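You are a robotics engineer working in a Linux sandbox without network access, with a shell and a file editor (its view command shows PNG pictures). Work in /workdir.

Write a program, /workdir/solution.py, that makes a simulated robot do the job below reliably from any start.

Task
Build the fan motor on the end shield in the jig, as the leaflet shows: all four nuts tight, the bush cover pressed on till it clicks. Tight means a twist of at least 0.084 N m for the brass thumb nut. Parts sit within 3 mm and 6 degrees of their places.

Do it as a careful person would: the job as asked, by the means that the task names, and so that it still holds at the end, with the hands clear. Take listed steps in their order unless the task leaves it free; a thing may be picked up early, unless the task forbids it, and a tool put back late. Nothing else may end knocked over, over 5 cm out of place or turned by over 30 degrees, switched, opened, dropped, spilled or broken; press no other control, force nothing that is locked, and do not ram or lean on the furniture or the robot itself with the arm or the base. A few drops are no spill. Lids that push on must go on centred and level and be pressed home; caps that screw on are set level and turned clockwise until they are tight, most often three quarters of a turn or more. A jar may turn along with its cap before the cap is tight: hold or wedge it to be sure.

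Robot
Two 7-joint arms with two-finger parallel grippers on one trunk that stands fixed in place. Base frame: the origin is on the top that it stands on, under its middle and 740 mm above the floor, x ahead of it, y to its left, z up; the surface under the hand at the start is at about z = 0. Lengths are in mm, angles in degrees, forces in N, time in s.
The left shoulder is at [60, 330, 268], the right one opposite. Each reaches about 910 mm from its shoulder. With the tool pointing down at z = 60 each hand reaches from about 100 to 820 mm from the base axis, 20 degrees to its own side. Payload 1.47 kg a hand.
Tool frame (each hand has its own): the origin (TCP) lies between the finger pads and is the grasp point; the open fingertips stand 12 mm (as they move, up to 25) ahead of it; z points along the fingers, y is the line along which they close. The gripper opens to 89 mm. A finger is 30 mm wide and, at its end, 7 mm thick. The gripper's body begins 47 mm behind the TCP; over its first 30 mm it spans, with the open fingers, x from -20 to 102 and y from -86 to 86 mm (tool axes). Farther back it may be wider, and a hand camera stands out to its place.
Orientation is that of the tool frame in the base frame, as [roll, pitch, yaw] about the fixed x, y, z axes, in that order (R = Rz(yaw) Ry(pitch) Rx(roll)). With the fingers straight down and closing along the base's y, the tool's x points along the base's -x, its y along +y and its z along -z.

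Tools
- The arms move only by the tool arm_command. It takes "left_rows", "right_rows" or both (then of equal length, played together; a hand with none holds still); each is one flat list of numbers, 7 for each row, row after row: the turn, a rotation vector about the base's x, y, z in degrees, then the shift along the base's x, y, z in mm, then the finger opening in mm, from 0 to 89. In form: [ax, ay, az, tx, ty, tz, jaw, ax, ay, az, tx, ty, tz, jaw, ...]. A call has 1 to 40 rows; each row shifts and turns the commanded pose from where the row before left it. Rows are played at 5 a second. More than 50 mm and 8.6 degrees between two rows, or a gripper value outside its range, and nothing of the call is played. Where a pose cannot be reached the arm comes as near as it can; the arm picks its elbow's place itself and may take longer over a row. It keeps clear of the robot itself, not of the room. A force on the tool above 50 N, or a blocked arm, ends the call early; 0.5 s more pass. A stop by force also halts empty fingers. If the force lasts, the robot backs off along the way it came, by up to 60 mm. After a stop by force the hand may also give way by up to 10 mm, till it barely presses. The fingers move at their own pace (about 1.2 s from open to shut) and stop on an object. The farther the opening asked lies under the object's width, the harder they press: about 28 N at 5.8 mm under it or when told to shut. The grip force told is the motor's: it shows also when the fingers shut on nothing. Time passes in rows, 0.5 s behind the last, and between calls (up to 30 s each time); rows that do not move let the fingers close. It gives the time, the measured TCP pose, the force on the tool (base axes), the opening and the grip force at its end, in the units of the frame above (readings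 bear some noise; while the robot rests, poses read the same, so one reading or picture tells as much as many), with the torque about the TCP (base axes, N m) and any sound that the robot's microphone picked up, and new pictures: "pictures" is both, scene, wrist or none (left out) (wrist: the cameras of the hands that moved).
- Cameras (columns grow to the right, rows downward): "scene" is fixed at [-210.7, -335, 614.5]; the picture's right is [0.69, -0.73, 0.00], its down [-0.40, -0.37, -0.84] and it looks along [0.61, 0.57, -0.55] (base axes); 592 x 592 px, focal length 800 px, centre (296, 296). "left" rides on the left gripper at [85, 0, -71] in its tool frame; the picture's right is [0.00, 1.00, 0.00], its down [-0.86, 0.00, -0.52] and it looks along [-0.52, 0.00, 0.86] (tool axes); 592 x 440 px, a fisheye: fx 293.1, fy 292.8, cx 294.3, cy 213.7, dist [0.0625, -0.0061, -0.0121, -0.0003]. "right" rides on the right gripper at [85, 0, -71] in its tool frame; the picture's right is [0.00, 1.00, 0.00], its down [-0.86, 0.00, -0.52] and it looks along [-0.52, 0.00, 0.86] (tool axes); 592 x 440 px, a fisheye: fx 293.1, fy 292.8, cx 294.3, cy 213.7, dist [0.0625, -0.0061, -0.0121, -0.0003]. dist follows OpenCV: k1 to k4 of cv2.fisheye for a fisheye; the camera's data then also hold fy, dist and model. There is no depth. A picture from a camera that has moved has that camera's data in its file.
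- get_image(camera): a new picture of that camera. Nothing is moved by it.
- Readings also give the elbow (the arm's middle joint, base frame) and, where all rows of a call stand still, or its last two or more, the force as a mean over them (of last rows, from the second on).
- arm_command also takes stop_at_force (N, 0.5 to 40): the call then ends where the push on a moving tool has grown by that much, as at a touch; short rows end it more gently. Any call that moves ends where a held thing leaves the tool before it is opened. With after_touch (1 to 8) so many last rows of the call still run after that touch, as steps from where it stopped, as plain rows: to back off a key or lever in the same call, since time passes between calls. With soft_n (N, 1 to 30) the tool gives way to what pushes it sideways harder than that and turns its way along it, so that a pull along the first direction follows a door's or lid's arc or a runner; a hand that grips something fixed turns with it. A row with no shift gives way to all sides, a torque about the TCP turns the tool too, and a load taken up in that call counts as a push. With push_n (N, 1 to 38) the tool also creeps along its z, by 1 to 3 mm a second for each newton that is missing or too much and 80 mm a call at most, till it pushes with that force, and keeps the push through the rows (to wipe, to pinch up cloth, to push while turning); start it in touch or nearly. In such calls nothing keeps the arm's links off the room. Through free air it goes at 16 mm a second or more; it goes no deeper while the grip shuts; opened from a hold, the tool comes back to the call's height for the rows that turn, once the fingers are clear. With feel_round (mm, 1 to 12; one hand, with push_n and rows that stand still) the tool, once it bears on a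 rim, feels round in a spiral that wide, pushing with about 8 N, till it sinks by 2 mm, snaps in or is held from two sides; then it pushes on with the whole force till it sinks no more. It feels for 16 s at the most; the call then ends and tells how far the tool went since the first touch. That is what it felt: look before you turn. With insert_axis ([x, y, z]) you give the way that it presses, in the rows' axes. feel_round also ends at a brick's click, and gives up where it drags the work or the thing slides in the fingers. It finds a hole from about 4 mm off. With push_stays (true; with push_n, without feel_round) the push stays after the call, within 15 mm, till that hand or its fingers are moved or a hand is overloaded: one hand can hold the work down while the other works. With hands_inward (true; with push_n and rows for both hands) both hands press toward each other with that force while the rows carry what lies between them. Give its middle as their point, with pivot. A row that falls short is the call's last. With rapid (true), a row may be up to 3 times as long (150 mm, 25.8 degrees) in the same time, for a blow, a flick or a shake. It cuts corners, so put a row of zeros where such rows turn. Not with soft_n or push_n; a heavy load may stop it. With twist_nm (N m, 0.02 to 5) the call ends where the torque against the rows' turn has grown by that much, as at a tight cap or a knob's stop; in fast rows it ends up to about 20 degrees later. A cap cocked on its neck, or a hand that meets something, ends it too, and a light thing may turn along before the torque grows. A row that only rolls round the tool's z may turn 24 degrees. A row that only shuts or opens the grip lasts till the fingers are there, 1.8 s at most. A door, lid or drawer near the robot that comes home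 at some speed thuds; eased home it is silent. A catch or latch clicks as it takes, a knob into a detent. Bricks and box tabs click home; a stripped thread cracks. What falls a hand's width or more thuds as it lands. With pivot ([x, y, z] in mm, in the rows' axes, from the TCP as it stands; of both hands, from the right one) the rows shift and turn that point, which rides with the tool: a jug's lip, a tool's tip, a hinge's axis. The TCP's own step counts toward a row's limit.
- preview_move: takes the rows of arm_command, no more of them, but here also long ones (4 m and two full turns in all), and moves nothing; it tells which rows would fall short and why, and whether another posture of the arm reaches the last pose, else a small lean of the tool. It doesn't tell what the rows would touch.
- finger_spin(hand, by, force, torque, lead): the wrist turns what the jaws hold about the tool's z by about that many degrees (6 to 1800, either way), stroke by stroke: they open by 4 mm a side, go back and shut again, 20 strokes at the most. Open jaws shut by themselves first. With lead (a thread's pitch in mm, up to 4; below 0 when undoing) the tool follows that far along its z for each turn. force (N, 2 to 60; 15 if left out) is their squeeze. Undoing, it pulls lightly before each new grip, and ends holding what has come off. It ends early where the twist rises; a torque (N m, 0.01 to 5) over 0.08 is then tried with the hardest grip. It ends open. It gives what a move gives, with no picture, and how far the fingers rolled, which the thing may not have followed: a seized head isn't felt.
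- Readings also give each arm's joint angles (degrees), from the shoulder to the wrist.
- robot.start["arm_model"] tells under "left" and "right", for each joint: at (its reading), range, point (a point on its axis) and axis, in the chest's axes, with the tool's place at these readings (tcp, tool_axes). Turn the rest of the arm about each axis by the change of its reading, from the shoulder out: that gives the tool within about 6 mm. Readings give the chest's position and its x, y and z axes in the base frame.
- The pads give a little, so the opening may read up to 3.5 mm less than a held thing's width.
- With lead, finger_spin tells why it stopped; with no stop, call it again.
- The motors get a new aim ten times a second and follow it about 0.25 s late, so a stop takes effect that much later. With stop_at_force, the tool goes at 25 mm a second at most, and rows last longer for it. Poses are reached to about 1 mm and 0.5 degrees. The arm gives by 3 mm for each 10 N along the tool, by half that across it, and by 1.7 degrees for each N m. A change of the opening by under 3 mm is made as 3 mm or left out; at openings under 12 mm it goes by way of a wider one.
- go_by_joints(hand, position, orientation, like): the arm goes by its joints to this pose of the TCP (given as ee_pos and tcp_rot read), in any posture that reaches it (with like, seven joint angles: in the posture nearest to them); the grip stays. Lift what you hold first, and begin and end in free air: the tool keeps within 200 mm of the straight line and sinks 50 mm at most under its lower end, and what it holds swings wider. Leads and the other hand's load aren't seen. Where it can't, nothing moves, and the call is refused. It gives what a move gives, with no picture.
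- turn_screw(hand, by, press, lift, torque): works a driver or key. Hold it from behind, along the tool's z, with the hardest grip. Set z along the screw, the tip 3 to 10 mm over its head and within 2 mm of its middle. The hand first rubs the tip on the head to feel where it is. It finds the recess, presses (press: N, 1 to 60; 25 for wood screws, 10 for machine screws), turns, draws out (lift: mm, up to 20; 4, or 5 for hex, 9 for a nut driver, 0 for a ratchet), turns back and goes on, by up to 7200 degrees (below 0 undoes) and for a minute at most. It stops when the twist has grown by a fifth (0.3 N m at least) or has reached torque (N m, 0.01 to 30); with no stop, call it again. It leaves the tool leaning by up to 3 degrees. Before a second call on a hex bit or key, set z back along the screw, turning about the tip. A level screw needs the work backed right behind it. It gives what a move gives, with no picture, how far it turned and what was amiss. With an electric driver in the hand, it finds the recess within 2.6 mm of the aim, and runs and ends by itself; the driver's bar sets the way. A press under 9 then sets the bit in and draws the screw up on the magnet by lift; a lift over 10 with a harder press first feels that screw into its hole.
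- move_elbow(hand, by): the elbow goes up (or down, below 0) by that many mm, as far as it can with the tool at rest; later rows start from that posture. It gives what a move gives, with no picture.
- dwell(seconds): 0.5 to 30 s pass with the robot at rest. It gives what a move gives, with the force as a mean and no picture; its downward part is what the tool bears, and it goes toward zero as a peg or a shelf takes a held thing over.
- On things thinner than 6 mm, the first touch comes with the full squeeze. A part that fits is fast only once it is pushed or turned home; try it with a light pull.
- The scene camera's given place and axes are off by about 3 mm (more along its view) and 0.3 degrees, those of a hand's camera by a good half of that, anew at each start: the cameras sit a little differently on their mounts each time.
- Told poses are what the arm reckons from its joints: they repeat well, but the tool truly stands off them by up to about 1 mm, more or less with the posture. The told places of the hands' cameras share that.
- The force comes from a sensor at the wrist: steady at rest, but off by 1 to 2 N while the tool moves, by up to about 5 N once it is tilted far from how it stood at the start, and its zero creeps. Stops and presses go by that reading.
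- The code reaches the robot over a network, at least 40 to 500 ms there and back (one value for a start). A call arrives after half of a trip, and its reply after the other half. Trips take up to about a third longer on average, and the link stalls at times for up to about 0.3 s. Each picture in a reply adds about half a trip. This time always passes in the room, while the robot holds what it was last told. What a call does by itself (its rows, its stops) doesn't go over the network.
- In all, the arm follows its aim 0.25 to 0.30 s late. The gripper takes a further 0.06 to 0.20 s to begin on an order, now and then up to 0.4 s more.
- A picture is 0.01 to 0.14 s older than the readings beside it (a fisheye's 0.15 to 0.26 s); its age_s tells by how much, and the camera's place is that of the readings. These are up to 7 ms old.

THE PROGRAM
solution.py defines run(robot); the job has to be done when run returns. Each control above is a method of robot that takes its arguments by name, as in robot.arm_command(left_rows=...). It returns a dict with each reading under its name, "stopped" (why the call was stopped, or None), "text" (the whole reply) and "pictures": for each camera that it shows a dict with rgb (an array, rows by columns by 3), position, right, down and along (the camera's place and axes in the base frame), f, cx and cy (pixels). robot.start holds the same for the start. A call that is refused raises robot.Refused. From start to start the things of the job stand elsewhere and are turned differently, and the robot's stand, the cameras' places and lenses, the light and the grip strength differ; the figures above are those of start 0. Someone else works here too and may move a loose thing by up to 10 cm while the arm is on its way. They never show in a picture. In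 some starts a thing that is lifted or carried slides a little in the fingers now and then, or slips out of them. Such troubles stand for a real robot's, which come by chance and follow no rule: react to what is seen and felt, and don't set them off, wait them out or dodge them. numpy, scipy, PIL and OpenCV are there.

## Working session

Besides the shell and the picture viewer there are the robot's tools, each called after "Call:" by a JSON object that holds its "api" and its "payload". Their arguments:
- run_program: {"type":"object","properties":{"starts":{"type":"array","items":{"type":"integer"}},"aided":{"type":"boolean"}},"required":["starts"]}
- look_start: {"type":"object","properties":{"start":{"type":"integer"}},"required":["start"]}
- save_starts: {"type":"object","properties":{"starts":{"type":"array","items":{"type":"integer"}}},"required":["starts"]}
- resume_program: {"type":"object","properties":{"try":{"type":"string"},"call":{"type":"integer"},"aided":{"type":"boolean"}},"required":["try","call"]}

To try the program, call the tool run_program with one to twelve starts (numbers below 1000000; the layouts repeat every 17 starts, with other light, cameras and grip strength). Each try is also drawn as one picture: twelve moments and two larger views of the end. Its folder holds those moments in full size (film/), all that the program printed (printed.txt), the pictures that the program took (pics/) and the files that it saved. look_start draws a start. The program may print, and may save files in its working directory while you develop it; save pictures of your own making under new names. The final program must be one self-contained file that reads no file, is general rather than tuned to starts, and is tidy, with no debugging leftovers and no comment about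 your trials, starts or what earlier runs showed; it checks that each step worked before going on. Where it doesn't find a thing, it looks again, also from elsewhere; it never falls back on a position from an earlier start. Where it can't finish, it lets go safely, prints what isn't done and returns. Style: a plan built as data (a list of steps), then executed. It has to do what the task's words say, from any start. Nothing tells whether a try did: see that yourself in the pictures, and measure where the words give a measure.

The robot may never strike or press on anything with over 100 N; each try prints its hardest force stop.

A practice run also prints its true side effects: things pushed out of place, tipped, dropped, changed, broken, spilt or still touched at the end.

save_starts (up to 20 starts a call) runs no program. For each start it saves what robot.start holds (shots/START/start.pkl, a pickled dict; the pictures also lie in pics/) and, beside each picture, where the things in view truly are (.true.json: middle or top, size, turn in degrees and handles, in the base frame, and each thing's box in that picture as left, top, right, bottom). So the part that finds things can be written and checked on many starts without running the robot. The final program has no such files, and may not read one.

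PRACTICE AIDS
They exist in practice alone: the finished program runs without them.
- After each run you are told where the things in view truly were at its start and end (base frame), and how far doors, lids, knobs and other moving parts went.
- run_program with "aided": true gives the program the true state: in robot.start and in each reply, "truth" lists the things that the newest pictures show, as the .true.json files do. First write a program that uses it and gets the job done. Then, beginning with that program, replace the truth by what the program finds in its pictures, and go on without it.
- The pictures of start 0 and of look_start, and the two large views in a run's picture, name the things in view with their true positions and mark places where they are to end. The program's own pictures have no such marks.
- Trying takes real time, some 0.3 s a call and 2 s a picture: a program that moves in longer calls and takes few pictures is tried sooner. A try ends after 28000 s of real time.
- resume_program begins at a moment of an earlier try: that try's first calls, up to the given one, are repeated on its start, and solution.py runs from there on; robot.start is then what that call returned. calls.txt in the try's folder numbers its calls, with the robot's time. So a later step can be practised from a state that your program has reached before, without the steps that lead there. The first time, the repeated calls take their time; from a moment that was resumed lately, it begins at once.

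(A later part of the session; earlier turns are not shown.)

```bash
cd /workdir; cat src/a_geometry.py src/b_models.py
```

```text
"""Builds the fan motor on the end shield in the jig, step by step as the leaflet shows.

Lengths are in mm, angles in degrees, forces in N. A pose is a 4 x 4 matrix. The hand cameras
find the jig and the parts by matching their models; touch tells whether a part has gone home.
"""
from contextlib import suppress
from dataclasses import dataclass, replace
from functools import cached_property, lru_cache
from itertools import islice, pairwise, product
from operator import itemgetter

import cv2
import numpy as np
from numpy.linalg import inv, norm
from scipy.spatial.transform import Rotation, Slerp


class Trouble(Exception):
    """Something did not go as planned; the step may be tried again."""


class Impasse(Exception):
    """A part is lost, or it is in the motor but not home; the job cannot go on."""


# ---------------------------------------------------------------- poses and solids

def frame(shift=(0, 0, 0), turn=(0, 0, 0)):
    pose = np.eye(4)
    pose[:3, :3] = Rotation.from_rotvec(turn, degrees=True).as_matrix()
    pose[:3, 3] = shift
    return pose


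def raised(pose, height):
    return frame((0, 0, height)) @ pose


def hand_pose(point, facing, lean=0):
    """Fingers down, with the camera on the side of that bearing. A lean raises the camera."""
    return frame(point, (0, 0, facing)) @ frame(turn=(180, 0, 0)) @ frame(turn=(0, lean, 0))


def apply(pose, points):
    return np.asarray(points, float) @ pose[:3, :3].T + pose[:3, 3]


def unit(vector):
    return vector / np.maximum(norm(vector, axis=-1, keepdims=True), 1e-9)


def wrap(angle, period=360):
    return (angle + period / 2) % period - period / 2


def bearing(vector):
    return np.degrees(np.arctan2(vector[1], vector[0]))


def heading(angle):
    return np.array([np.cos(np.radians(angle)), np.sin(np.radians(angle)), 0])


def corner(one, other, opposite):
    """The angle between two sides of a triangle."""
    return np.degrees(np.arccos(np.clip((one ** 2 + other ** 2 - opposite ** 2) / (2 * one * other), -1, 1)))


def apart(one, other):
    """The level distance between two poses."""
    return norm(one[:2, 3] - other[:2, 3])


def turn_between(one, other):
    return np.degrees(Rotation.from_matrix(one[:3, :3].T @ other[:3, :3]).magnitude())


def stride(one, other):
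    """About how far the outermost part of a hand goes from one pose to the other."""
    return norm(one[:3, 3] - other[:3, 3]) + 2 * turn_between(one, other)


def glide(poses, step):
    """The same way, in even steps of that length and 8 degrees at the most."""
    turns = Rotation.from_matrix([pose[:3, :3] for pose in poses])
    points = np.array([pose[:3, 3] for pose in poses])
    times = np.cumsum([0] + [max(norm(a[:3, 3] - b[:3, 3]) / step, turn_between(a, b) / 8, 1e-6)
                             for a, b in pairwise(poses)])
    ticks = np.linspace(0, times[-1], int(np.ceil(times[-1])) + 1)
    points = np.transpose([np.interp(ticks, times, axis) for axis in points.T])
    return list(map(frame, points, Slerp(times, turns)(ticks).as_rotvec(degrees=True)))


def line(start, end):
    return np.linspace(start, end, int(np.clip(norm(np.subtract(end, start)) / 1.5, 2, 30)) + 1)


@dataclass(frozen=True)
class Round:
    """A cylinder along z, maybe with a bore. One without height is only a ring to look for."""
    radius: float
    low: float
    high: float
    x: float = 0
    y: float = 0
    bore: float = 0

    def shifted(self, x, y, z):
        return replace(self, x=self.x + x, y=self.y + y, low=self.low + z, high=self.high + z)

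    def at(self, angle, radius, height):
        return np.stack(np.broadcast_arrays(self.x + radius * np.cos(angle),
                                            self.y + radius * np.sin(angle), height), -1)

    def edges(self, eye):
        rings = {(radius, height) for radius in (self.radius, self.bore) if radius
                 for height in (self.low, self.high)}
        edges = [self.at(np.linspace(0, 2 * np.pi, int(np.clip(4 * radius, 10, 60))), radius, height)
                 for radius, height in sorted(rings)]
        if self.high > self.low:
            way = eye[:2] - (self.x, self.y)
            spread = np.arccos(self.radius / max(norm(way), self.radius))
            for angle in np.arctan2(way[1], way[0]) + np.array([spread, -spread]):
                edges.append(line(self.at(angle, self.radius, self.low), self.at(angle, self.radius, self.high)))
        return edges

    def crossing(self, start, way, grow):
        """For which t the lines start + t * way enter and leave."""
        offset = start[..., :2] - (self.x, self.y)
        square = (way[..., :2] ** 2).sum(-1)
        middle = -(offset * way[..., :2]).sum(-1) / square
        half = np.sqrt(np.maximum(middle ** 2 - ((offset ** 2).sum(-1) - (self.radius + grow) ** 2) / square, 0))
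        low, high = ((level - start[..., 2]) / way[..., 2] for level in (self.low - grow, self.high + grow))
        half = half * (self.high > self.low)
        return np.maximum(middle - half, np.minimum(low, high)), np.minimum(middle + half, np.maximum(low, high))

    def distance(self, points):
        side = np.hypot(points[..., 0] - self.x, points[..., 1] - self.y) - self.radius
        end = np.maximum(self.low - points[..., 2], points[..., 2] - self.high)
        return np.hypot(np.maximum(side, 0), np.maximum(end, 0)) + np.minimum(np.maximum(side, end), 0)


@dataclass(frozen=True)
class Block:
    """A box, given by its range along each axis."""
    x: tuple
    y: tuple
    z: tuple

    def shifted(self, *by):
        return Block(*((low + shift, high + shift) for (low, high), shift in zip((self.x, self.y, self.z), by)))

    def edges(self, eye):
        corners = list(product(self.x, self.y, self.z))
        return [line(a, b) for a, b in product(corners, corners) if a < b and np.not_equal(a, b).sum() == 1]

    def crossing(self, start, way, grow):
        low, high = np.transpose([self.x, self.y, self.z])
        near, far = (low - grow - start) / way, (high + grow - start) / way
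        return np.minimum(near, far).max(-1), np.maximum(near, far).min(-1)

    def distance(self, points):
        low, high = np.transpose([self.x, self.y, self.z])
        beyond = np.maximum(low - points, points - high)
        return norm(np.maximum(beyond, 0), axis=-1) + np.minimum(beyond.max(-1), 0)


@lru_cache(maxsize=None)
def wireframe(shape):
    return np.vstack([edge[::2] for solid in shape for edge in solid.edges(np.array([1e4, 0, 0]))])


@dataclass(frozen=True, eq=False)
class Body:
    """A tuple of solids at a pose."""
    shape: tuple
    pose: np.ndarray

    def moved(self, by):
        return replace(self, pose=by @ self.pose)

    @cached_property
    def points(self):
        return apply(self.pose, wireframe(self.shape))

    @cached_property
    def bounds(self):
        return self.points.min(0), self.points.max(0)

    @property
    def middle(self):
        points = wireframe(self.shape)
        return apply(self.pose, (points.min(0) + points.max(0)) / 2)

    def outline(self, eye):
        """Points on the edges that face the eye, and the way that the edges run there."""
        edges = [apply(self.pose, edge) for solid in self.shape for edge in solid.edges(apply(inv(self.pose), eye))]
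        points = np.vstack([edge[1:-1] for edge in edges])
        tangents = unit(np.vstack([edge[2:] - edge[:-2] for edge in edges]))
        shown = ~self.hides(points, eye)
        return points[shown], tangents[shown]

    def distance(self, points):
        local = apply(inv(self.pose), points)
        return np.min([solid.distance(local) for solid in self.shape], axis=0)

    def clears(self, other, margin):
        for one, two in ((self, other), (other, self)):
            low, high = two.bounds[0] - margin, two.bounds[1] + margin
            if (one.bounds[0] > high).any() or (one.bounds[1] < low).any():
                return True
            near = one.points[((one.points > low) & (one.points < high)).all(1)]
            if len(near) and two.distance(near).min() < margin:
                return False
        return True

    def hides(self, points, eye, grow=-0.15):
        back = inv(self.pose)
        start = apply(back, points)
        way = apply(back, eye) - start
        way[abs(way) < 1e-6] = 1e-6
        hidden = np.zeros(start.shape[:-1], bool)
        for solid in self.shape:
            enter, leave = solid.crossing(start, way, grow)
            hidden |= (enter < leave) & (leave > 0) & (enter < 1)
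        return hidden


# ---------------------------------------------------------------- the hand, the bench and the parts

CAMERA = frame((85, 0, -70.5), (0, -31.15, 0)) @ frame(turn=(0, 0, 90))
WRIST_POINT = (0, 0, -247)
SHOULDER = (0, 0, 268)      # from an arm's base
UPPER_ARM, FOREARM, CRANK = 297.7, 351.2, 76
STUDS = ((-23, -23), (-23, 23), (23, 23), (23, -23))


def reach_of_tips(width):
    """How far the fingertips stand ahead of the TCP."""
    return np.sqrt(55 ** 2 - (width / 2 - 9) ** 2) - 30.04


@lru_cache(maxsize=None)
def hand_shape(width):
    half, tip = width / 2, reach_of_tips(width)
    knuckle = max(60, half + 42)
    finger = [((-15, 15), (half, half + 7), (tip - 40, tip)),
              ((-9, 9), (half, half + 13), (tip - 55, tip - 9)),
              ((-11, 11), (half, half + 26), (tip - 62, tip - 34)),
              ((-11, 11), (half, knuckle), (-80, tip - 50))]
    return (*(Block(x, side, z) for x, y, z in finger for side in (y, (-y[1], -y[0]))),
            Block((-21, 21), (-52, 52), (-80, -47)), Block((-38, 38), (-52, 52), (-165, -80)),
            Block((-55, -30), (-18, 18), (-123, -80)), Block((38, 112), (-17, 17), (-125, -78)),
            Round(50, -290, -165))


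ROBOT = (*(solid for y in (-330, 330) for solid in (Round(64, 0, 16, 60, y), Round(50, 0, 200, 60, y),
                                                    Round(62, 200, 340, 60, y),
                                                    Block((-30, 20), (y - 22, y + 22), (20, 75)))),
         Round(48, 0, 85), Block((-110, 73), (-27, 27), (85, 110)),
         *(Round(32, 110 + 50 * rung, 160 + 50 * rung, -10 - 15 * rung) for rung in range(10)))
JIG = (Block((-54.4, 74.4), (-69.4, 69.4), (0, 20)), Block((-41.6, 41.6), (-41.6, 41.6), (20, 28)),
       *(Round(3.5, 20, 20.5, x, y) for x in (-45, 65) for y in (-60, 60)))
REAR_SHIELD = (Block((35.3, 56.7), (-21.3, 21.3), (24, 34.5)), Round(11.4, 24, 29, bore=8.7),
               *(Round(5, 24, 40.7, x, y) for x, y in STUDS), *(Round(2, 40.7, 95, x, y) for x, y in STUDS))
SHAFT_TIP = (Round(3.8, 100, 124.1), Round(2.6, 125.5, 125.5), Round(2.8, 125.5, 125.5))
LONG_END = (Round(3.8, 55, 98.5),)
RACK = (Block((104, 136), (130, 306), (0, 8)), Round(5, 8, 25, 120, 165),
        Round(9, 8, 28, 120, 220), Round(9, 8, 28, 120, 275), Block((-2, 42), (238, 282), (0, 14)))
WALLS = (Block((435, 600), (-900, 900), (0, 900)), Block((-500, 600), (615, 800), (0, 900)),
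         Block((-500, 600), (-1000, -860), (0, 900)), Block((150, 435), (-900, -650), (0, 130)))
BEYOND_BENCH = (Block((-900, -365), (-1200, 1200), (-5, 1)),)
LEAFLET = tuple(Block((10 * rung - 4, 196), (-211, 211), (20 * rung, 20 * rung + 20)) for rung in range(14))


@dataclass(frozen=True, eq=False)
class Part:
    name: str
    shape: tuple            # standing the right way up, with the middle of its foot at the origin
    tone: tuple             # against that of the bench mat
    grip: float             # the height of the fingertips over its foot
    symmetry: int = 0       # the least turn about z that leaves it the same; 0 if it is round
    reversible: bool = False

    @property
    def height(self):
        return max(wireframe(self.shape)[:, 2])

    @lru_cache(maxsize=None)
    def resting(self):
        """For each side that it may rest on, the ways in which it may be turned."""
        sides = [((0, 0, 0), range(0, self.symmetry or 1, 15)),
                 ((0, 90, 0), range(0, 360, 10 if self.height > 50 else 20))]
        if self.symmetry == 180:
            sides.append(((90, 0, 0), range(0, 360, 20)))
        return [[Thing(self.shape, frame(turn=(0, 0, yaw)) @ frame(turn=tip), self).settled() for yaw in yaws]
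                for tip, yaws in sides]


@dataclass(frozen=True, eq=False)
class Thing(Body):
    part: Part
    ends_known: bool = False

    @property
    def upright(self):
        return self.pose[2, 2] > 0.7

    @property
    def lying(self):
        return abs(self.pose[2, 2]) <= 0.7

    @property
    def on_post(self):
        return self.upright and self.pose[2, 3] > 10

    def flipped(self):
        """The thing with its ends swapped."""
        middle = apply(self.pose, wireframe(self.shape[:1]).mean(0) * (0, 0, 1))
        return self.moved(frame(middle, (0, 0, 180) if self.lying else 180 * self.pose[:3, 0]) @ frame(-middle))

    def twins(self):
        """The thing in each pose that looks the same."""
        if not self.lying:
            return [replace(self, pose=self.pose @ frame(turn=(0, 0, yaw)))
                    for yaw in range(0, 360, self.part.symmetry or 15)]
        either_way = self.part.reversible or self.part is NUT and not self.ends_known
        return [self, self.flipped()] if either_way else [self]

    def settled(self):
        """The thing as it comes to rest on the bench."""
        axis = self.pose[:3, 2]
        normal = np.cross(axis, unit(axis * ((1, 1, 0) if self.lying else (0, 0, 1))))
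        turn = unit(normal) * np.degrees(np.arcsin(norm(normal)))
        thing = self.moved(frame(self.middle, turn) @ frame(-self.middle))
        return thing.moved(frame((0, 0, -thing.bounds[0][2])))


CAPACITOR = Part("capacitor", (Block((-7.5, 7.5), (-17.8, 17.8), (0, 26.5)),
                               *(Block((-0.4, 0.4), (y - 2.4, y + 2.4), (26.5, 31)) for y in (-10, 10))),
                 (-0.55, 0.18, 0.09), 15, 180)
BUSH = Part("bush", (Round(7.7, 0, 12.8, bore=4.8),), (-0.3, 0.42, -0.26), 6.5, reversible=True)
FELT = Part("felt ring", (Round(13.4, 0, 5.9, bore=8.8),), (0.4, 0.27, -0.05), -0.5, reversible=True)
STATOR = Part("stator", (Block((-29, 29), (-29, 29), (8.2, 32.2)), Round(24.5, 0, 40.7, bore=19.6),
                         *(Round(2.65, 32.2, 32.2, x, y) for x, y in STUDS)), (-0.45, 0.43, -0.04), 14, 90)
ROTOR = Part("rotor", (Round(15.2, 13.7, 37.6), Round(3.8, 0, 98.5)), (0, 0.17, 0.13), 80)
SPACER = Part("spacer", (Round(7.3, 0, 11.9, bore=4.6),), (-0.3, -0.08, 0.38), 3, reversible=True)
WASHER = Part("washer", (Round(10.5, 0, 3, bore=4.7),), (-0.1, 0.6, -0.05), -1, reversible=True)
FRONT_SHIELD = Part("front shield", (Block((-29, 29), (-29, 29), (17, 20.3)), Round(11.2, 20.3, 25, bore=9.2),
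                                     *(Round(5, 0, 17, x, y) for x, y in STUDS),
                                     *(Round(2.4, 20.3, 20.3, x, y) for x, y in STUDS)), (0.38, 0.19, 0.13), 13, 90)
NUT = Part("nut", (Round(6.3, 0, 17),), (-0.1, 0.3, -0.42), 7)
COVER = Part("cover", (Round(17, 0, 16.4, bore=5.1),), (-0.5, 0.18, 0.12), 8)
COLLAR = Part("collar", (Round(9, 0, 15.9, bore=4.5),), (0.48, 0.2, 0.09), 4, reversible=True)
TOP_ENDS = {ROTOR: LONG_END, CAPACITOR: CAPACITOR.shape[1:]}      # these tell which way round a part lies
RINGS_ON_POSTS = ((WASHER, (120, 165, 20)), (FELT, (120, 220, 20)), (FELT, (120, 275, 20)))
```

```bash
cd /workdir; cat src/c_vision.py
```

```text
# ---------------------------------------------------------------- pictures

TRIALS = np.random.default_rng(0).normal(size=(3000, 6)) * np.linspace(0, 1.3, 3000)[:, None] ** 0.5


def sample(image, pixels, blend=cv2.INTER_LINEAR):
    pixels = np.atleast_2d(pixels).astype(np.float32)
    grid = pixels.reshape(len(pixels), -1, 2)
    values = cv2.remap(image, grid, None, blend, borderMode=cv2.BORDER_REPLICATE)
    return values.reshape(pixels.shape[:-1] + image.shape[2:])


def tone(rgb):
    """Brightness, redness and blueness, all as logarithms."""
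    logs = np.log(np.maximum(rgb, 0) + 6)
    return np.stack([logs.mean(-1), logs[..., 0] - logs[..., 1], logs[..., 2] - logs[..., 1]], -1)


class View:
    """A hand camera's picture, and where it was taken from."""

    def __init__(self, picture, tool, width, mount):
        self.rgb = cv2.GaussianBlur(picture["rgb"].astype(np.float32), (0, 0), 0.7)
        self.focal = np.array([picture["f"], picture["fy"]])
        self.middle = np.array([picture["cx"], picture["cy"]])
        self.lens = np.polynomial.Polynomial([0, 1, *np.c_[np.zeros(4), picture["dist"]].ravel()])
        self.tool, self.width = tool, width
        self.pose = tool @ mount
        self.eye = self.pose[:3, 3]
        self.hand = Body(hand_shape(round(width)), tool)
        self.slopes = [cv2.Sobel(self.rgb, -1, *order, scale=1 / 8) for order in ((1, 0), (0, 1))]

    def project(self, points):
        local = apply(inv(self.pose), points)
        off_axis = np.minimum(np.arctan2(norm(local[..., :2], axis=-1), local[..., 2]), 1.3)
        return self.middle + self.focal * unit(local[..., :2]) * self.lens(off_axis)[..., None]

    def locate(self, pixels, height):
        """Where the rays of these pixels come down to that height."""
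        flat = (pixels - self.middle) / self.focal
        angles = np.linspace(0, 1.3, 200)
        off_axis = np.interp(norm(flat, axis=-1, keepdims=True), self.lens(angles), angles)
        ray = np.concatenate([unit(flat) * np.sin(off_axis), np.cos(off_axis)], -1) @ self.pose[:3, :3].T
        return self.eye + ray * (height - self.eye[2]) / np.minimum(ray[..., 2:], -0.05)

    def shows(self, points, blockers=(), margin=1.5):
        pixels = self.project(points)
        shown = (pixels > 3).all(-1) & (pixels < np.array(self.rgb.shape[1::-1]) - 4).all(-1)
        shown &= norm((pixels - self.middle) / self.focal, axis=-1) < 1.12
        for blocker in blockers:
            shown[shown] = ~blocker.hides(points[shown], self.eye, margin)
        return shown

    @cached_property
    def ground(self):
        """The point of the bench behind every other pixel."""
        rows, columns = np.mgrid[:self.rgb.shape[0]:2, :self.rgb.shape[1]:2]
        return self.locate(np.dstack([columns, rows]) + 0.5, 0)

    def open_ground(self, known):
        """Marks the pixels that show the bench, or something on it other than the known bodies."""
        shown = self.shows(self.ground, [self.hand, *known], 3) & (norm(self.ground - self.eye, axis=-1) < 750)
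        return cv2.resize(shown.astype(np.float32), self.rgb.shape[1::-1], interpolation=cv2.INTER_NEAREST)

    def mat_tone(self, ground):
        away = norm(self.ground - self.tool[:3, 3] * (1, 1, 0), axis=-1) + 1e4 * (ground[::2, ::2] == 0)
        return np.median(tone(self.rgb[::2, ::2][away <= max(250, np.percentile(away, 1))]), axis=0)

    def edges_near(self, pixels, normals, reach):
        """How strong an edge runs across each normal, in half pixels from -reach to reach."""
        spots = pixels[:, None] + np.arange(-reach, reach + 0.1, 0.5)[:, None] * normals[:, None]
        across, down = (sample(slope, spots, cv2.INTER_CUBIC) for slope in self.slopes)
        x, y = normals.T[..., None, None]
        return np.maximum(norm(across * x + down * y, axis=-1) - 0.5 * norm(down * x - across * y, axis=-1), 0)

    def fit(self, body, spread, blockers=(), axes=np.eye(4)):
        """Lays a body's edges on those of the picture. The spread tells how far it may be off along
        and about the axes. Returns the body where it is seen, and the share of its edges found."""
        about = axes.copy()
        about[:3, 3] = body.middle
        spread, state = np.array(spread, float), np.zeros(6)

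        def guess():
            return body.moved(about @ frame(*np.reshape(state * spread, (2, 3))) @ inv(about))

        for reach in (None, 2.5, 2, 1.5, 1.5):
            points, tangents = guess().outline(self.eye)
            shown = self.shows(points, blockers)
            if shown.sum() < 12:
                return body, 0
            points, tangents = points[shown], tangents[shown]
            pixels = self.project(points)
            normals = unit(self.project(points + 0.1 * tangents) - pixels)[:, ::-1] * (-1, 1)
            pull = np.stack([10 * ((self.project(points + 0.1 * axis) - pixels) * normals).sum(1)
                             for axis in about[:3, :3].T], 1)
            effect = np.c_[pull, np.radians(np.cross(apply(inv(about), points), pull))] * spread
            if reach is None:
                state = self.rough_fit(pixels, normals, effect)
                continue
            offset, trust = self.nearest_edges(pixels, normals, reach)
            step = np.zeros(6)
            for _ in range(6):
                miss = offset - effect @ step
                weight = 3 * trust / (1 + (miss / (0.35 * reach)) ** 2) ** 2
                step += np.linalg.solve(effect.T * weight @ effect + np.eye(6),
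                                        effect.T @ (weight * miss) - state - step)
            state = state + step
        gaps = norm(pixels[:, None] - pixels, axis=-1) * norm(body.middle - self.eye) / self.focal[0]
        crowding = np.exp(-(gaps / 0.9) ** 2).sum(1)
        return guess(), np.average(trust * (abs(offset - effect @ step) < 0.8), weights=1 / crowding)

    def rough_fit(self, pixels, normals, effect):
        reach = int(np.clip(3 * norm(effect, axis=1).max(), 3, 30))
        strength = self.edges_near(pixels, normals, reach)
        strength = (strength / (cv2.dilate(strength, np.ones((1, 9))) + 2)) ** 2
        places = np.clip(np.rint(2 * (TRIALS @ effect.T + reach)).astype(int), 0, 4 * reach)
        votes = strength[np.arange(len(pixels)), places].mean(1)
        return TRIALS[np.argmax(votes - 0.005 * (TRIALS ** 2 * effect.any(0)).sum(1))]

    def nearest_edges(self, pixels, normals, reach):
        strength = self.edges_near(pixels, normals, reach + 0.5)
        before, here, after = strength[:, :-2], strength[:, 1:-1], strength[:, 2:]
        offsets = np.arange(-reach, reach + 0.1, 0.5)
        peaks = here * (here >= before) * (here > after)
        best = np.arange(len(pixels)), np.argmax(peaks * np.exp(-(offsets / reach) ** 2), axis=1)
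        between = 0.25 * (before - after)[best] / np.minimum((before + after - 2 * here)[best], -1e-6)
        return offsets[best[1]] + np.clip(between, -0.25, 0.25), peaks[best] ** 2 / (peaks[best] ** 2 + 9)


class Search:
    """What a picture shows on the bench besides the known bodies."""

    def __init__(self, view, known):
        self.view = view
        self.ground = view.open_ground(known)
        self.mat = view.mat_tone(self.ground)
        bright, red, blue = np.moveaxis(tone(cv2.GaussianBlur(view.rgb, (0, 0), 0.6)) - self.mat, -1, 0)
        other = (np.hypot(red, blue) > 0.125) | (bright < -0.85) | (bright > 0.55)
        other = cv2.morphologyEx((other * self.ground).astype(np.uint8), cv2.MORPH_CLOSE, np.ones((2, 2)))
        outlines = cv2.findContours(other, cv2.RETR_EXTERNAL, cv2.CHAIN_APPROX_NONE)[0]
        self.things = cv2.drawContours(other, outlines, -1, 1, cv2.FILLED) * self.ground

    def blobs(self):
        """The middle and the half width, in pixels, of each thick spot."""
        depth = cv2.GaussianBlur(cv2.distanceTransform(self.things.astype(np.uint8), cv2.DIST_L2, 5), (0, 0), 1)
        while depth.max() > 1.6:
            row, column = np.unravel_index(depth.argmax(), depth.shape)
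            yield np.array([column, row]), depth[row, column]
            cv2.circle(depth, (int(column), int(row)), int(1.4 * depth[row, column] + 2), 0, cv2.FILLED)

    def match(self, body, slack):
        """Slides a body's picture by up to slack pixels. Returns how well its top covers a thing with
        nothing round it, the body at that place, and the tone that it covers. Sides are left out, as
        they mirror the mat."""
        solids = [apply(body.pose, wireframe((solid,))) for solid in body.shape]
        pixels = self.view.project(np.vstack(solids))
        corner = np.floor(pixels.min(0)).astype(int) - 6
        size = np.ceil(pixels.max(0)).astype(int) + 7 - corner
        top, whole = np.zeros((2, *size[::-1]), np.float32)
        for points in solids:
            pixels = np.rint(self.view.project(points) - corner).astype(np.int32)
            high = points[:, 2] >= points[:, 2].max() - min(0.55 * np.ptp(points[:, 2]), 9)
            cv2.fillConvexPoly(top, cv2.convexHull(pixels[high]), 1)
            cv2.fillConvexPoly(whole, cv2.convexHull(pixels), 1)
        halo = cv2.dilate(whole, np.ones((9, 9))) - cv2.dilate(whole, np.ones((3, 3)))

        def cut(image, start, extent):
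            return cv2.warpAffine(image, np.c_[np.eye(2), -start], tuple(map(int, extent)), flags=cv2.INTER_NEAREST)

        (covered, spilt), (seen, seen_round) = (
            [cv2.matchTemplate(cut(image, corner - slack, size + 2 * slack), mask, cv2.TM_CCORR) / mask.sum()
             for mask in (top, halo)] for image in (self.things, self.ground))
        scores = covered / np.maximum(seen, 0.3) ** 0.7 - spilt / np.maximum(seen_round, 0.3)
        shift = np.array(np.unravel_index(scores.argmax(), scores.shape)[::-1]) - slack
        weight = top * cut(self.things, corner + shift, size) + 1e-6
        colour = np.tensordot(weight, cut(self.view.rgb, corner + shift, size), 2) / weight.sum()
        middle = body.middle
        place = self.view.locate(self.view.project(middle) + shift, middle[2])
        return scores.max(), body.moved(frame(place - middle)), tone(colour) - self.mat

    def likeness(self, thing, slack):
        score, thing, colour = self.match(thing, slack)
        return score * tone_likeness(colour, thing.part), thing

    def sees(self, thing):
        """The share of a thing that this picture shows."""
        return sample(self.ground, self.view.project(thing.points)).mean()

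    def misses(self, thing):
        """Whether the picture shows that a thing is gone from its place."""
        if self.sees(thing) < 0.85:
            return False
        score, _, colour = self.match(thing, 6)
        return score < 0.15 or tone_likeness(colour, thing.part) < 0.07

    def guesses(self, parts, known):
        """For each blob that is no known thing and each part that it may be, where that part would be."""
        view = self.view
        for pixel, half_width in self.blobs():
            if any(thing.hides(view.locate(pixel, 0), view.eye, 3) for thing in known):
                continue
            patch = cv2.getRectSubPix(view.rgb, (int(1.5 * half_width) + 1,) * 2, pixel.astype(float))
            colour = tone(patch.mean((0, 1))) - self.mat
            size = half_width * norm(view.locate(pixel, 15) - view.eye) / view.focal[0]
            for part in parts:
                expected = np.sort(np.ptp(wireframe(part.shape[:1]), axis=0)[:2])[0] / 2
                if not 0.45 < size / expected < 2.2 or tone_likeness(colour, part) < 0.1:
                    continue
                for ways in part.resting():
                    tries = [self.likeness(self.placed(thing, pixel), 2 + int(half_width / 2)) for thing in ways]
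                    chosen = []
                    for score, thing in sorted(tries, key=itemgetter(0), reverse=True):
                        if score > 0.25 and all(turn_between(thing.pose, other) > 25 for other in chosen):
                            chosen.append(thing.pose)
                            yield view.fit(thing, (2.5, 2.5, 0, 0, 0, 5), [view.hand])
                        if len(chosen) == (5 if part is ROTOR else 1):
                            break

    def placed(self, body, pixel):
        """The body with the top of its first solid at that pixel."""
        points = apply(body.pose, wireframe(body.shape[:1]))
        top = np.append(points[:, :2].mean(0), points[:, 2].max())
        return body.moved(frame(self.view.locate(pixel, top[2]) - top))


def tone_likeness(colour, part):
    return 1 / (1 + norm((colour - part.tone) / (1.1, 0.2, 0.22)) ** 4)


def identify(searches, wanted, known=()):
    """The new things that agree best with all these pictures, for as many wanted parts as are seen."""
    ranked = []
    for search in searches:
        for thing, share in search.guesses(dict.fromkeys(wanted), known):
            witnesses = [other for other in searches if other is search or other.sees(thing) > 0.85]
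            score = np.average([other.likeness(thing, 3)[0] for other in witnesses],
                               weights=[norm(other.view.eye - thing.middle) ** -2 for other in witnesses])
            usual = thing.part is ROTOR or thing.upright != (thing.part is NUT)
            nearness = 1 - norm(search.view.eye - thing.middle) / 3000
            ranked.append((score * (0.25 + share) * nearness * (1 if usual else 0.8), thing))
    wanted, found = list(wanted), []
    for score, thing in sorted(ranked, key=itemgetter(0), reverse=True):
        clear = all(min(other.distance(thing.middle), thing.distance(other.middle)) > 3 for other in (*known, *found))
        if score > 0.3 and thing.part in wanted and clear:
            wanted.remove(thing.part)
            found.append(thing)
    return found


def find_jig(views):
    """The jig's pose: the motor's axis, with x toward the capacitor's pocket."""
    fits = [(0, None)]
    for view in views:
        search = Search(view, [Body(ROBOT, np.eye(4))])
        for pixel, half_width in search.blobs():
            if not 40 < half_width * norm(view.locate(pixel, 20) - view.eye) / view.focal[0] < 90:
                continue
            jigs = [Body(JIG[:1], frame(turn=(0, 0, yaw))) for yaw in range(0, 90, 6)]
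            score, jig, _ = max((search.match(search.placed(jig, pixel), 15) for jig in jigs), key=itemgetter(0))
            for yaw in range(0, 360, 90) if score > 0.5 else ():
                pose = jig.pose @ frame((10, 0, 0), (0, 0, yaw)) @ frame((-10, 0, 0))
                body, share = view.fit(Body(JIG + REAR_SHIELD, pose), (5, 5, 0, 0, 0, 3), [view.hand])
                fits.append((share * search.sees(body), body.pose))
    share, pose = max(fits, key=itemgetter(0))
    return pose if share > 0.4 else None


def find_leaflet(views, jig):
    """The pose of the middle of the leaflet's lower edge, where its pale sheet meets the mat."""
    sheet = [(0.5 * z, y, z) for z in (3, 8) for y in range(-203, 204, 29)]
    sheet += [(0.5 * z, y, z) for z in (5, 15, 25) for y in (-205, 205)]
    mat = [(-4, y, 0) for y in range(-203, 204, 29)] + [(x, y, 0) for x in (0, 5, 10) for y in (-218, 218)]
    maps = []
    for view in views:
        search = Search(view, [Body(ROBOT, np.eye(4)), Body(JIG + RACK + WALLS, jig)])
        bright, red, _ = np.moveaxis(tone(view.rgb) - search.mat, -1, 0)
        pale = np.clip(np.minimum(bright / 0.4, red / 0.15), 0, 1) * 2 - 1
        maps.append(np.dstack([pale * search.ground, search.ground]).astype(np.float32))
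    pose, score = jig, 0
    for grid in ((range(120, 290, 5), range(-200, 201, 40), range(-14, 15, 2)),
                 (range(-6, 7, 2), range(-80, 81, 4), range(-2, 3))):
        poses = [pose @ frame((x, y, 0), (0, 0, yaw)) for x, y, yaw in product(*grid)]
        points = np.array([apply(option, sheet + mat) for option in poses])
        votes = sum(sample(image, view.project(points)) for view, image in zip(views, maps))
        scores = (votes[..., 0] / (votes[..., 1] + 0.3) * np.repeat([1, -1], [len(sheet), len(mat)])).mean(1)
        pose, score = poses[scores.argmax()], scores.max()
    return pose if score > 0.4 else None


def find_tip(view, jig, sway, blockers):
    """The shift from the motor's axis to the shaft's tip, which may lean that far aside."""
    blockers = [*blockers, Body((Round(4, 0, 108),), jig)]
    shifts = [(x, y, 0) for x, y in product(1.2 * np.arange(-3, 4), repeat=2) if np.hypot(x, y) < sway]
    fits = [view.fit(Body(SHAFT_TIP, frame(shift) @ jig), (0.8, 0.8, 0, 0, 0, 0), blockers) for shift in shifts]
    tip, _ = max(fits, key=lambda fit: fit[1] - 0.01 * apart(fit[0].pose, jig))
    return frame((tip.pose - jig)[:3, 3])


def examine(view, thing, expected):
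    """Tries each way in which a thing may rest about there on a close picture, and favours the expected one.
    Returns the thing as it is seen, and how well."""
    def refined(guess, favour):
        for spread in (3, 1):
            guess, share = view.fit(guess, (spread, spread, 0, 0, 0, 2 * spread), [view.hand])
        return guess, favour * share * ((2 + shading(view, guess)) / 3 if thing.part is NUT and share else 1)

    pixel = view.project(thing.middle)
    others = [thing, *(way.moved(frame(view.locate(pixel, way.middle[2]) - way.middle))
                       for ways in thing.part.resting() for way in ways)]
    tries = [refined(expected, 1.1), *(refined(other, 1) for other in others if not expected.on_post)]
    seen, score = max(tries, key=itemgetter(1))
    if seen.part in TOP_ENDS and seen.lying:
        turned, turned_score = refined(seen.flipped(), 1)
        if top_share(view, turned) > top_share(view, seen) + 0.2:
            return turned, turned_score
    return seen, score


def top_share(view, thing):
    """How much is seen of the top end of a thing that lies on its side."""
    bulk = Body(thing.shape[:1], thing.pose)
    return view.fit(Body(TOP_ENDS[thing.part], thing.pose), (0.5, 0.5, 0, 0, 0, 1), [view.hand, bulk])[1]


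def shading(view, nut):
    """How well the bright spots on a nut are those that face up; its other faces mirror the dark mat."""
    pixels = view.project(nut.points)
    pixels = np.dstack(np.meshgrid(*np.linspace(pixels.min(0), pixels.max(0), 30).T)).reshape(-1, 2)
    rays = view.locate(pixels, 0) - view.eye
    enter, leave = nut.shape[0].crossing(apply(inv(nut.pose), view.eye), rays @ nut.pose[:3, :3], -0.5)
    points = (view.eye + rays * enter[:, None])[enter < leave]
    upward = nut.distance(points + (0, 0, 0.05)) - nut.distance(points)
    return np.corrcoef(upward, tone(sample(view.rgb, pixels[enter < leave]))[:, 0])[0, 1]


def hollowness(view, nut):
    """How much darker than the rest of it the middle of the end is that is taken for a nut's top."""
    nut, _ = view.fit(nut, (0.7, 0.7, 0, 0, 0, 2), [view.hand])
    x, y = np.mgrid[-4.5:4.6:0.5, -4.5:4.6:0.5].reshape(2, -1)
    x, y = x[np.hypot(x, y) < 4.6], y[np.hypot(x, y) < 4.6]
    bright = tone(sample(view.rgb, view.project(apply(nut.pose, np.c_[x, y, 0 * x + nut.part.height]))))[:, 0]
    return np.median(bright) - np.percentile(bright[np.hypot(x, y) < 2.6], 15)


def stands_upright(view, bush):
    """Whether a bush in the fingers shows its top: brighter all round than the bore within it."""
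    bush, _ = view.fit(bush, (0.7, 0.3, 2.5, 0, 0, 0), [view.hand], view.tool)
    circles = [[radius * heading(angle) + (0, 0, BUSH.height) for angle in range(0, 360, 15)] for radius in (6.2, 2.5)]
    rim, bore = tone(sample(view.rgb, view.project(apply(bush.pose, np.array(circles)))))[..., 0]
    return np.percentile(rim, 15) > np.median(bore)
```

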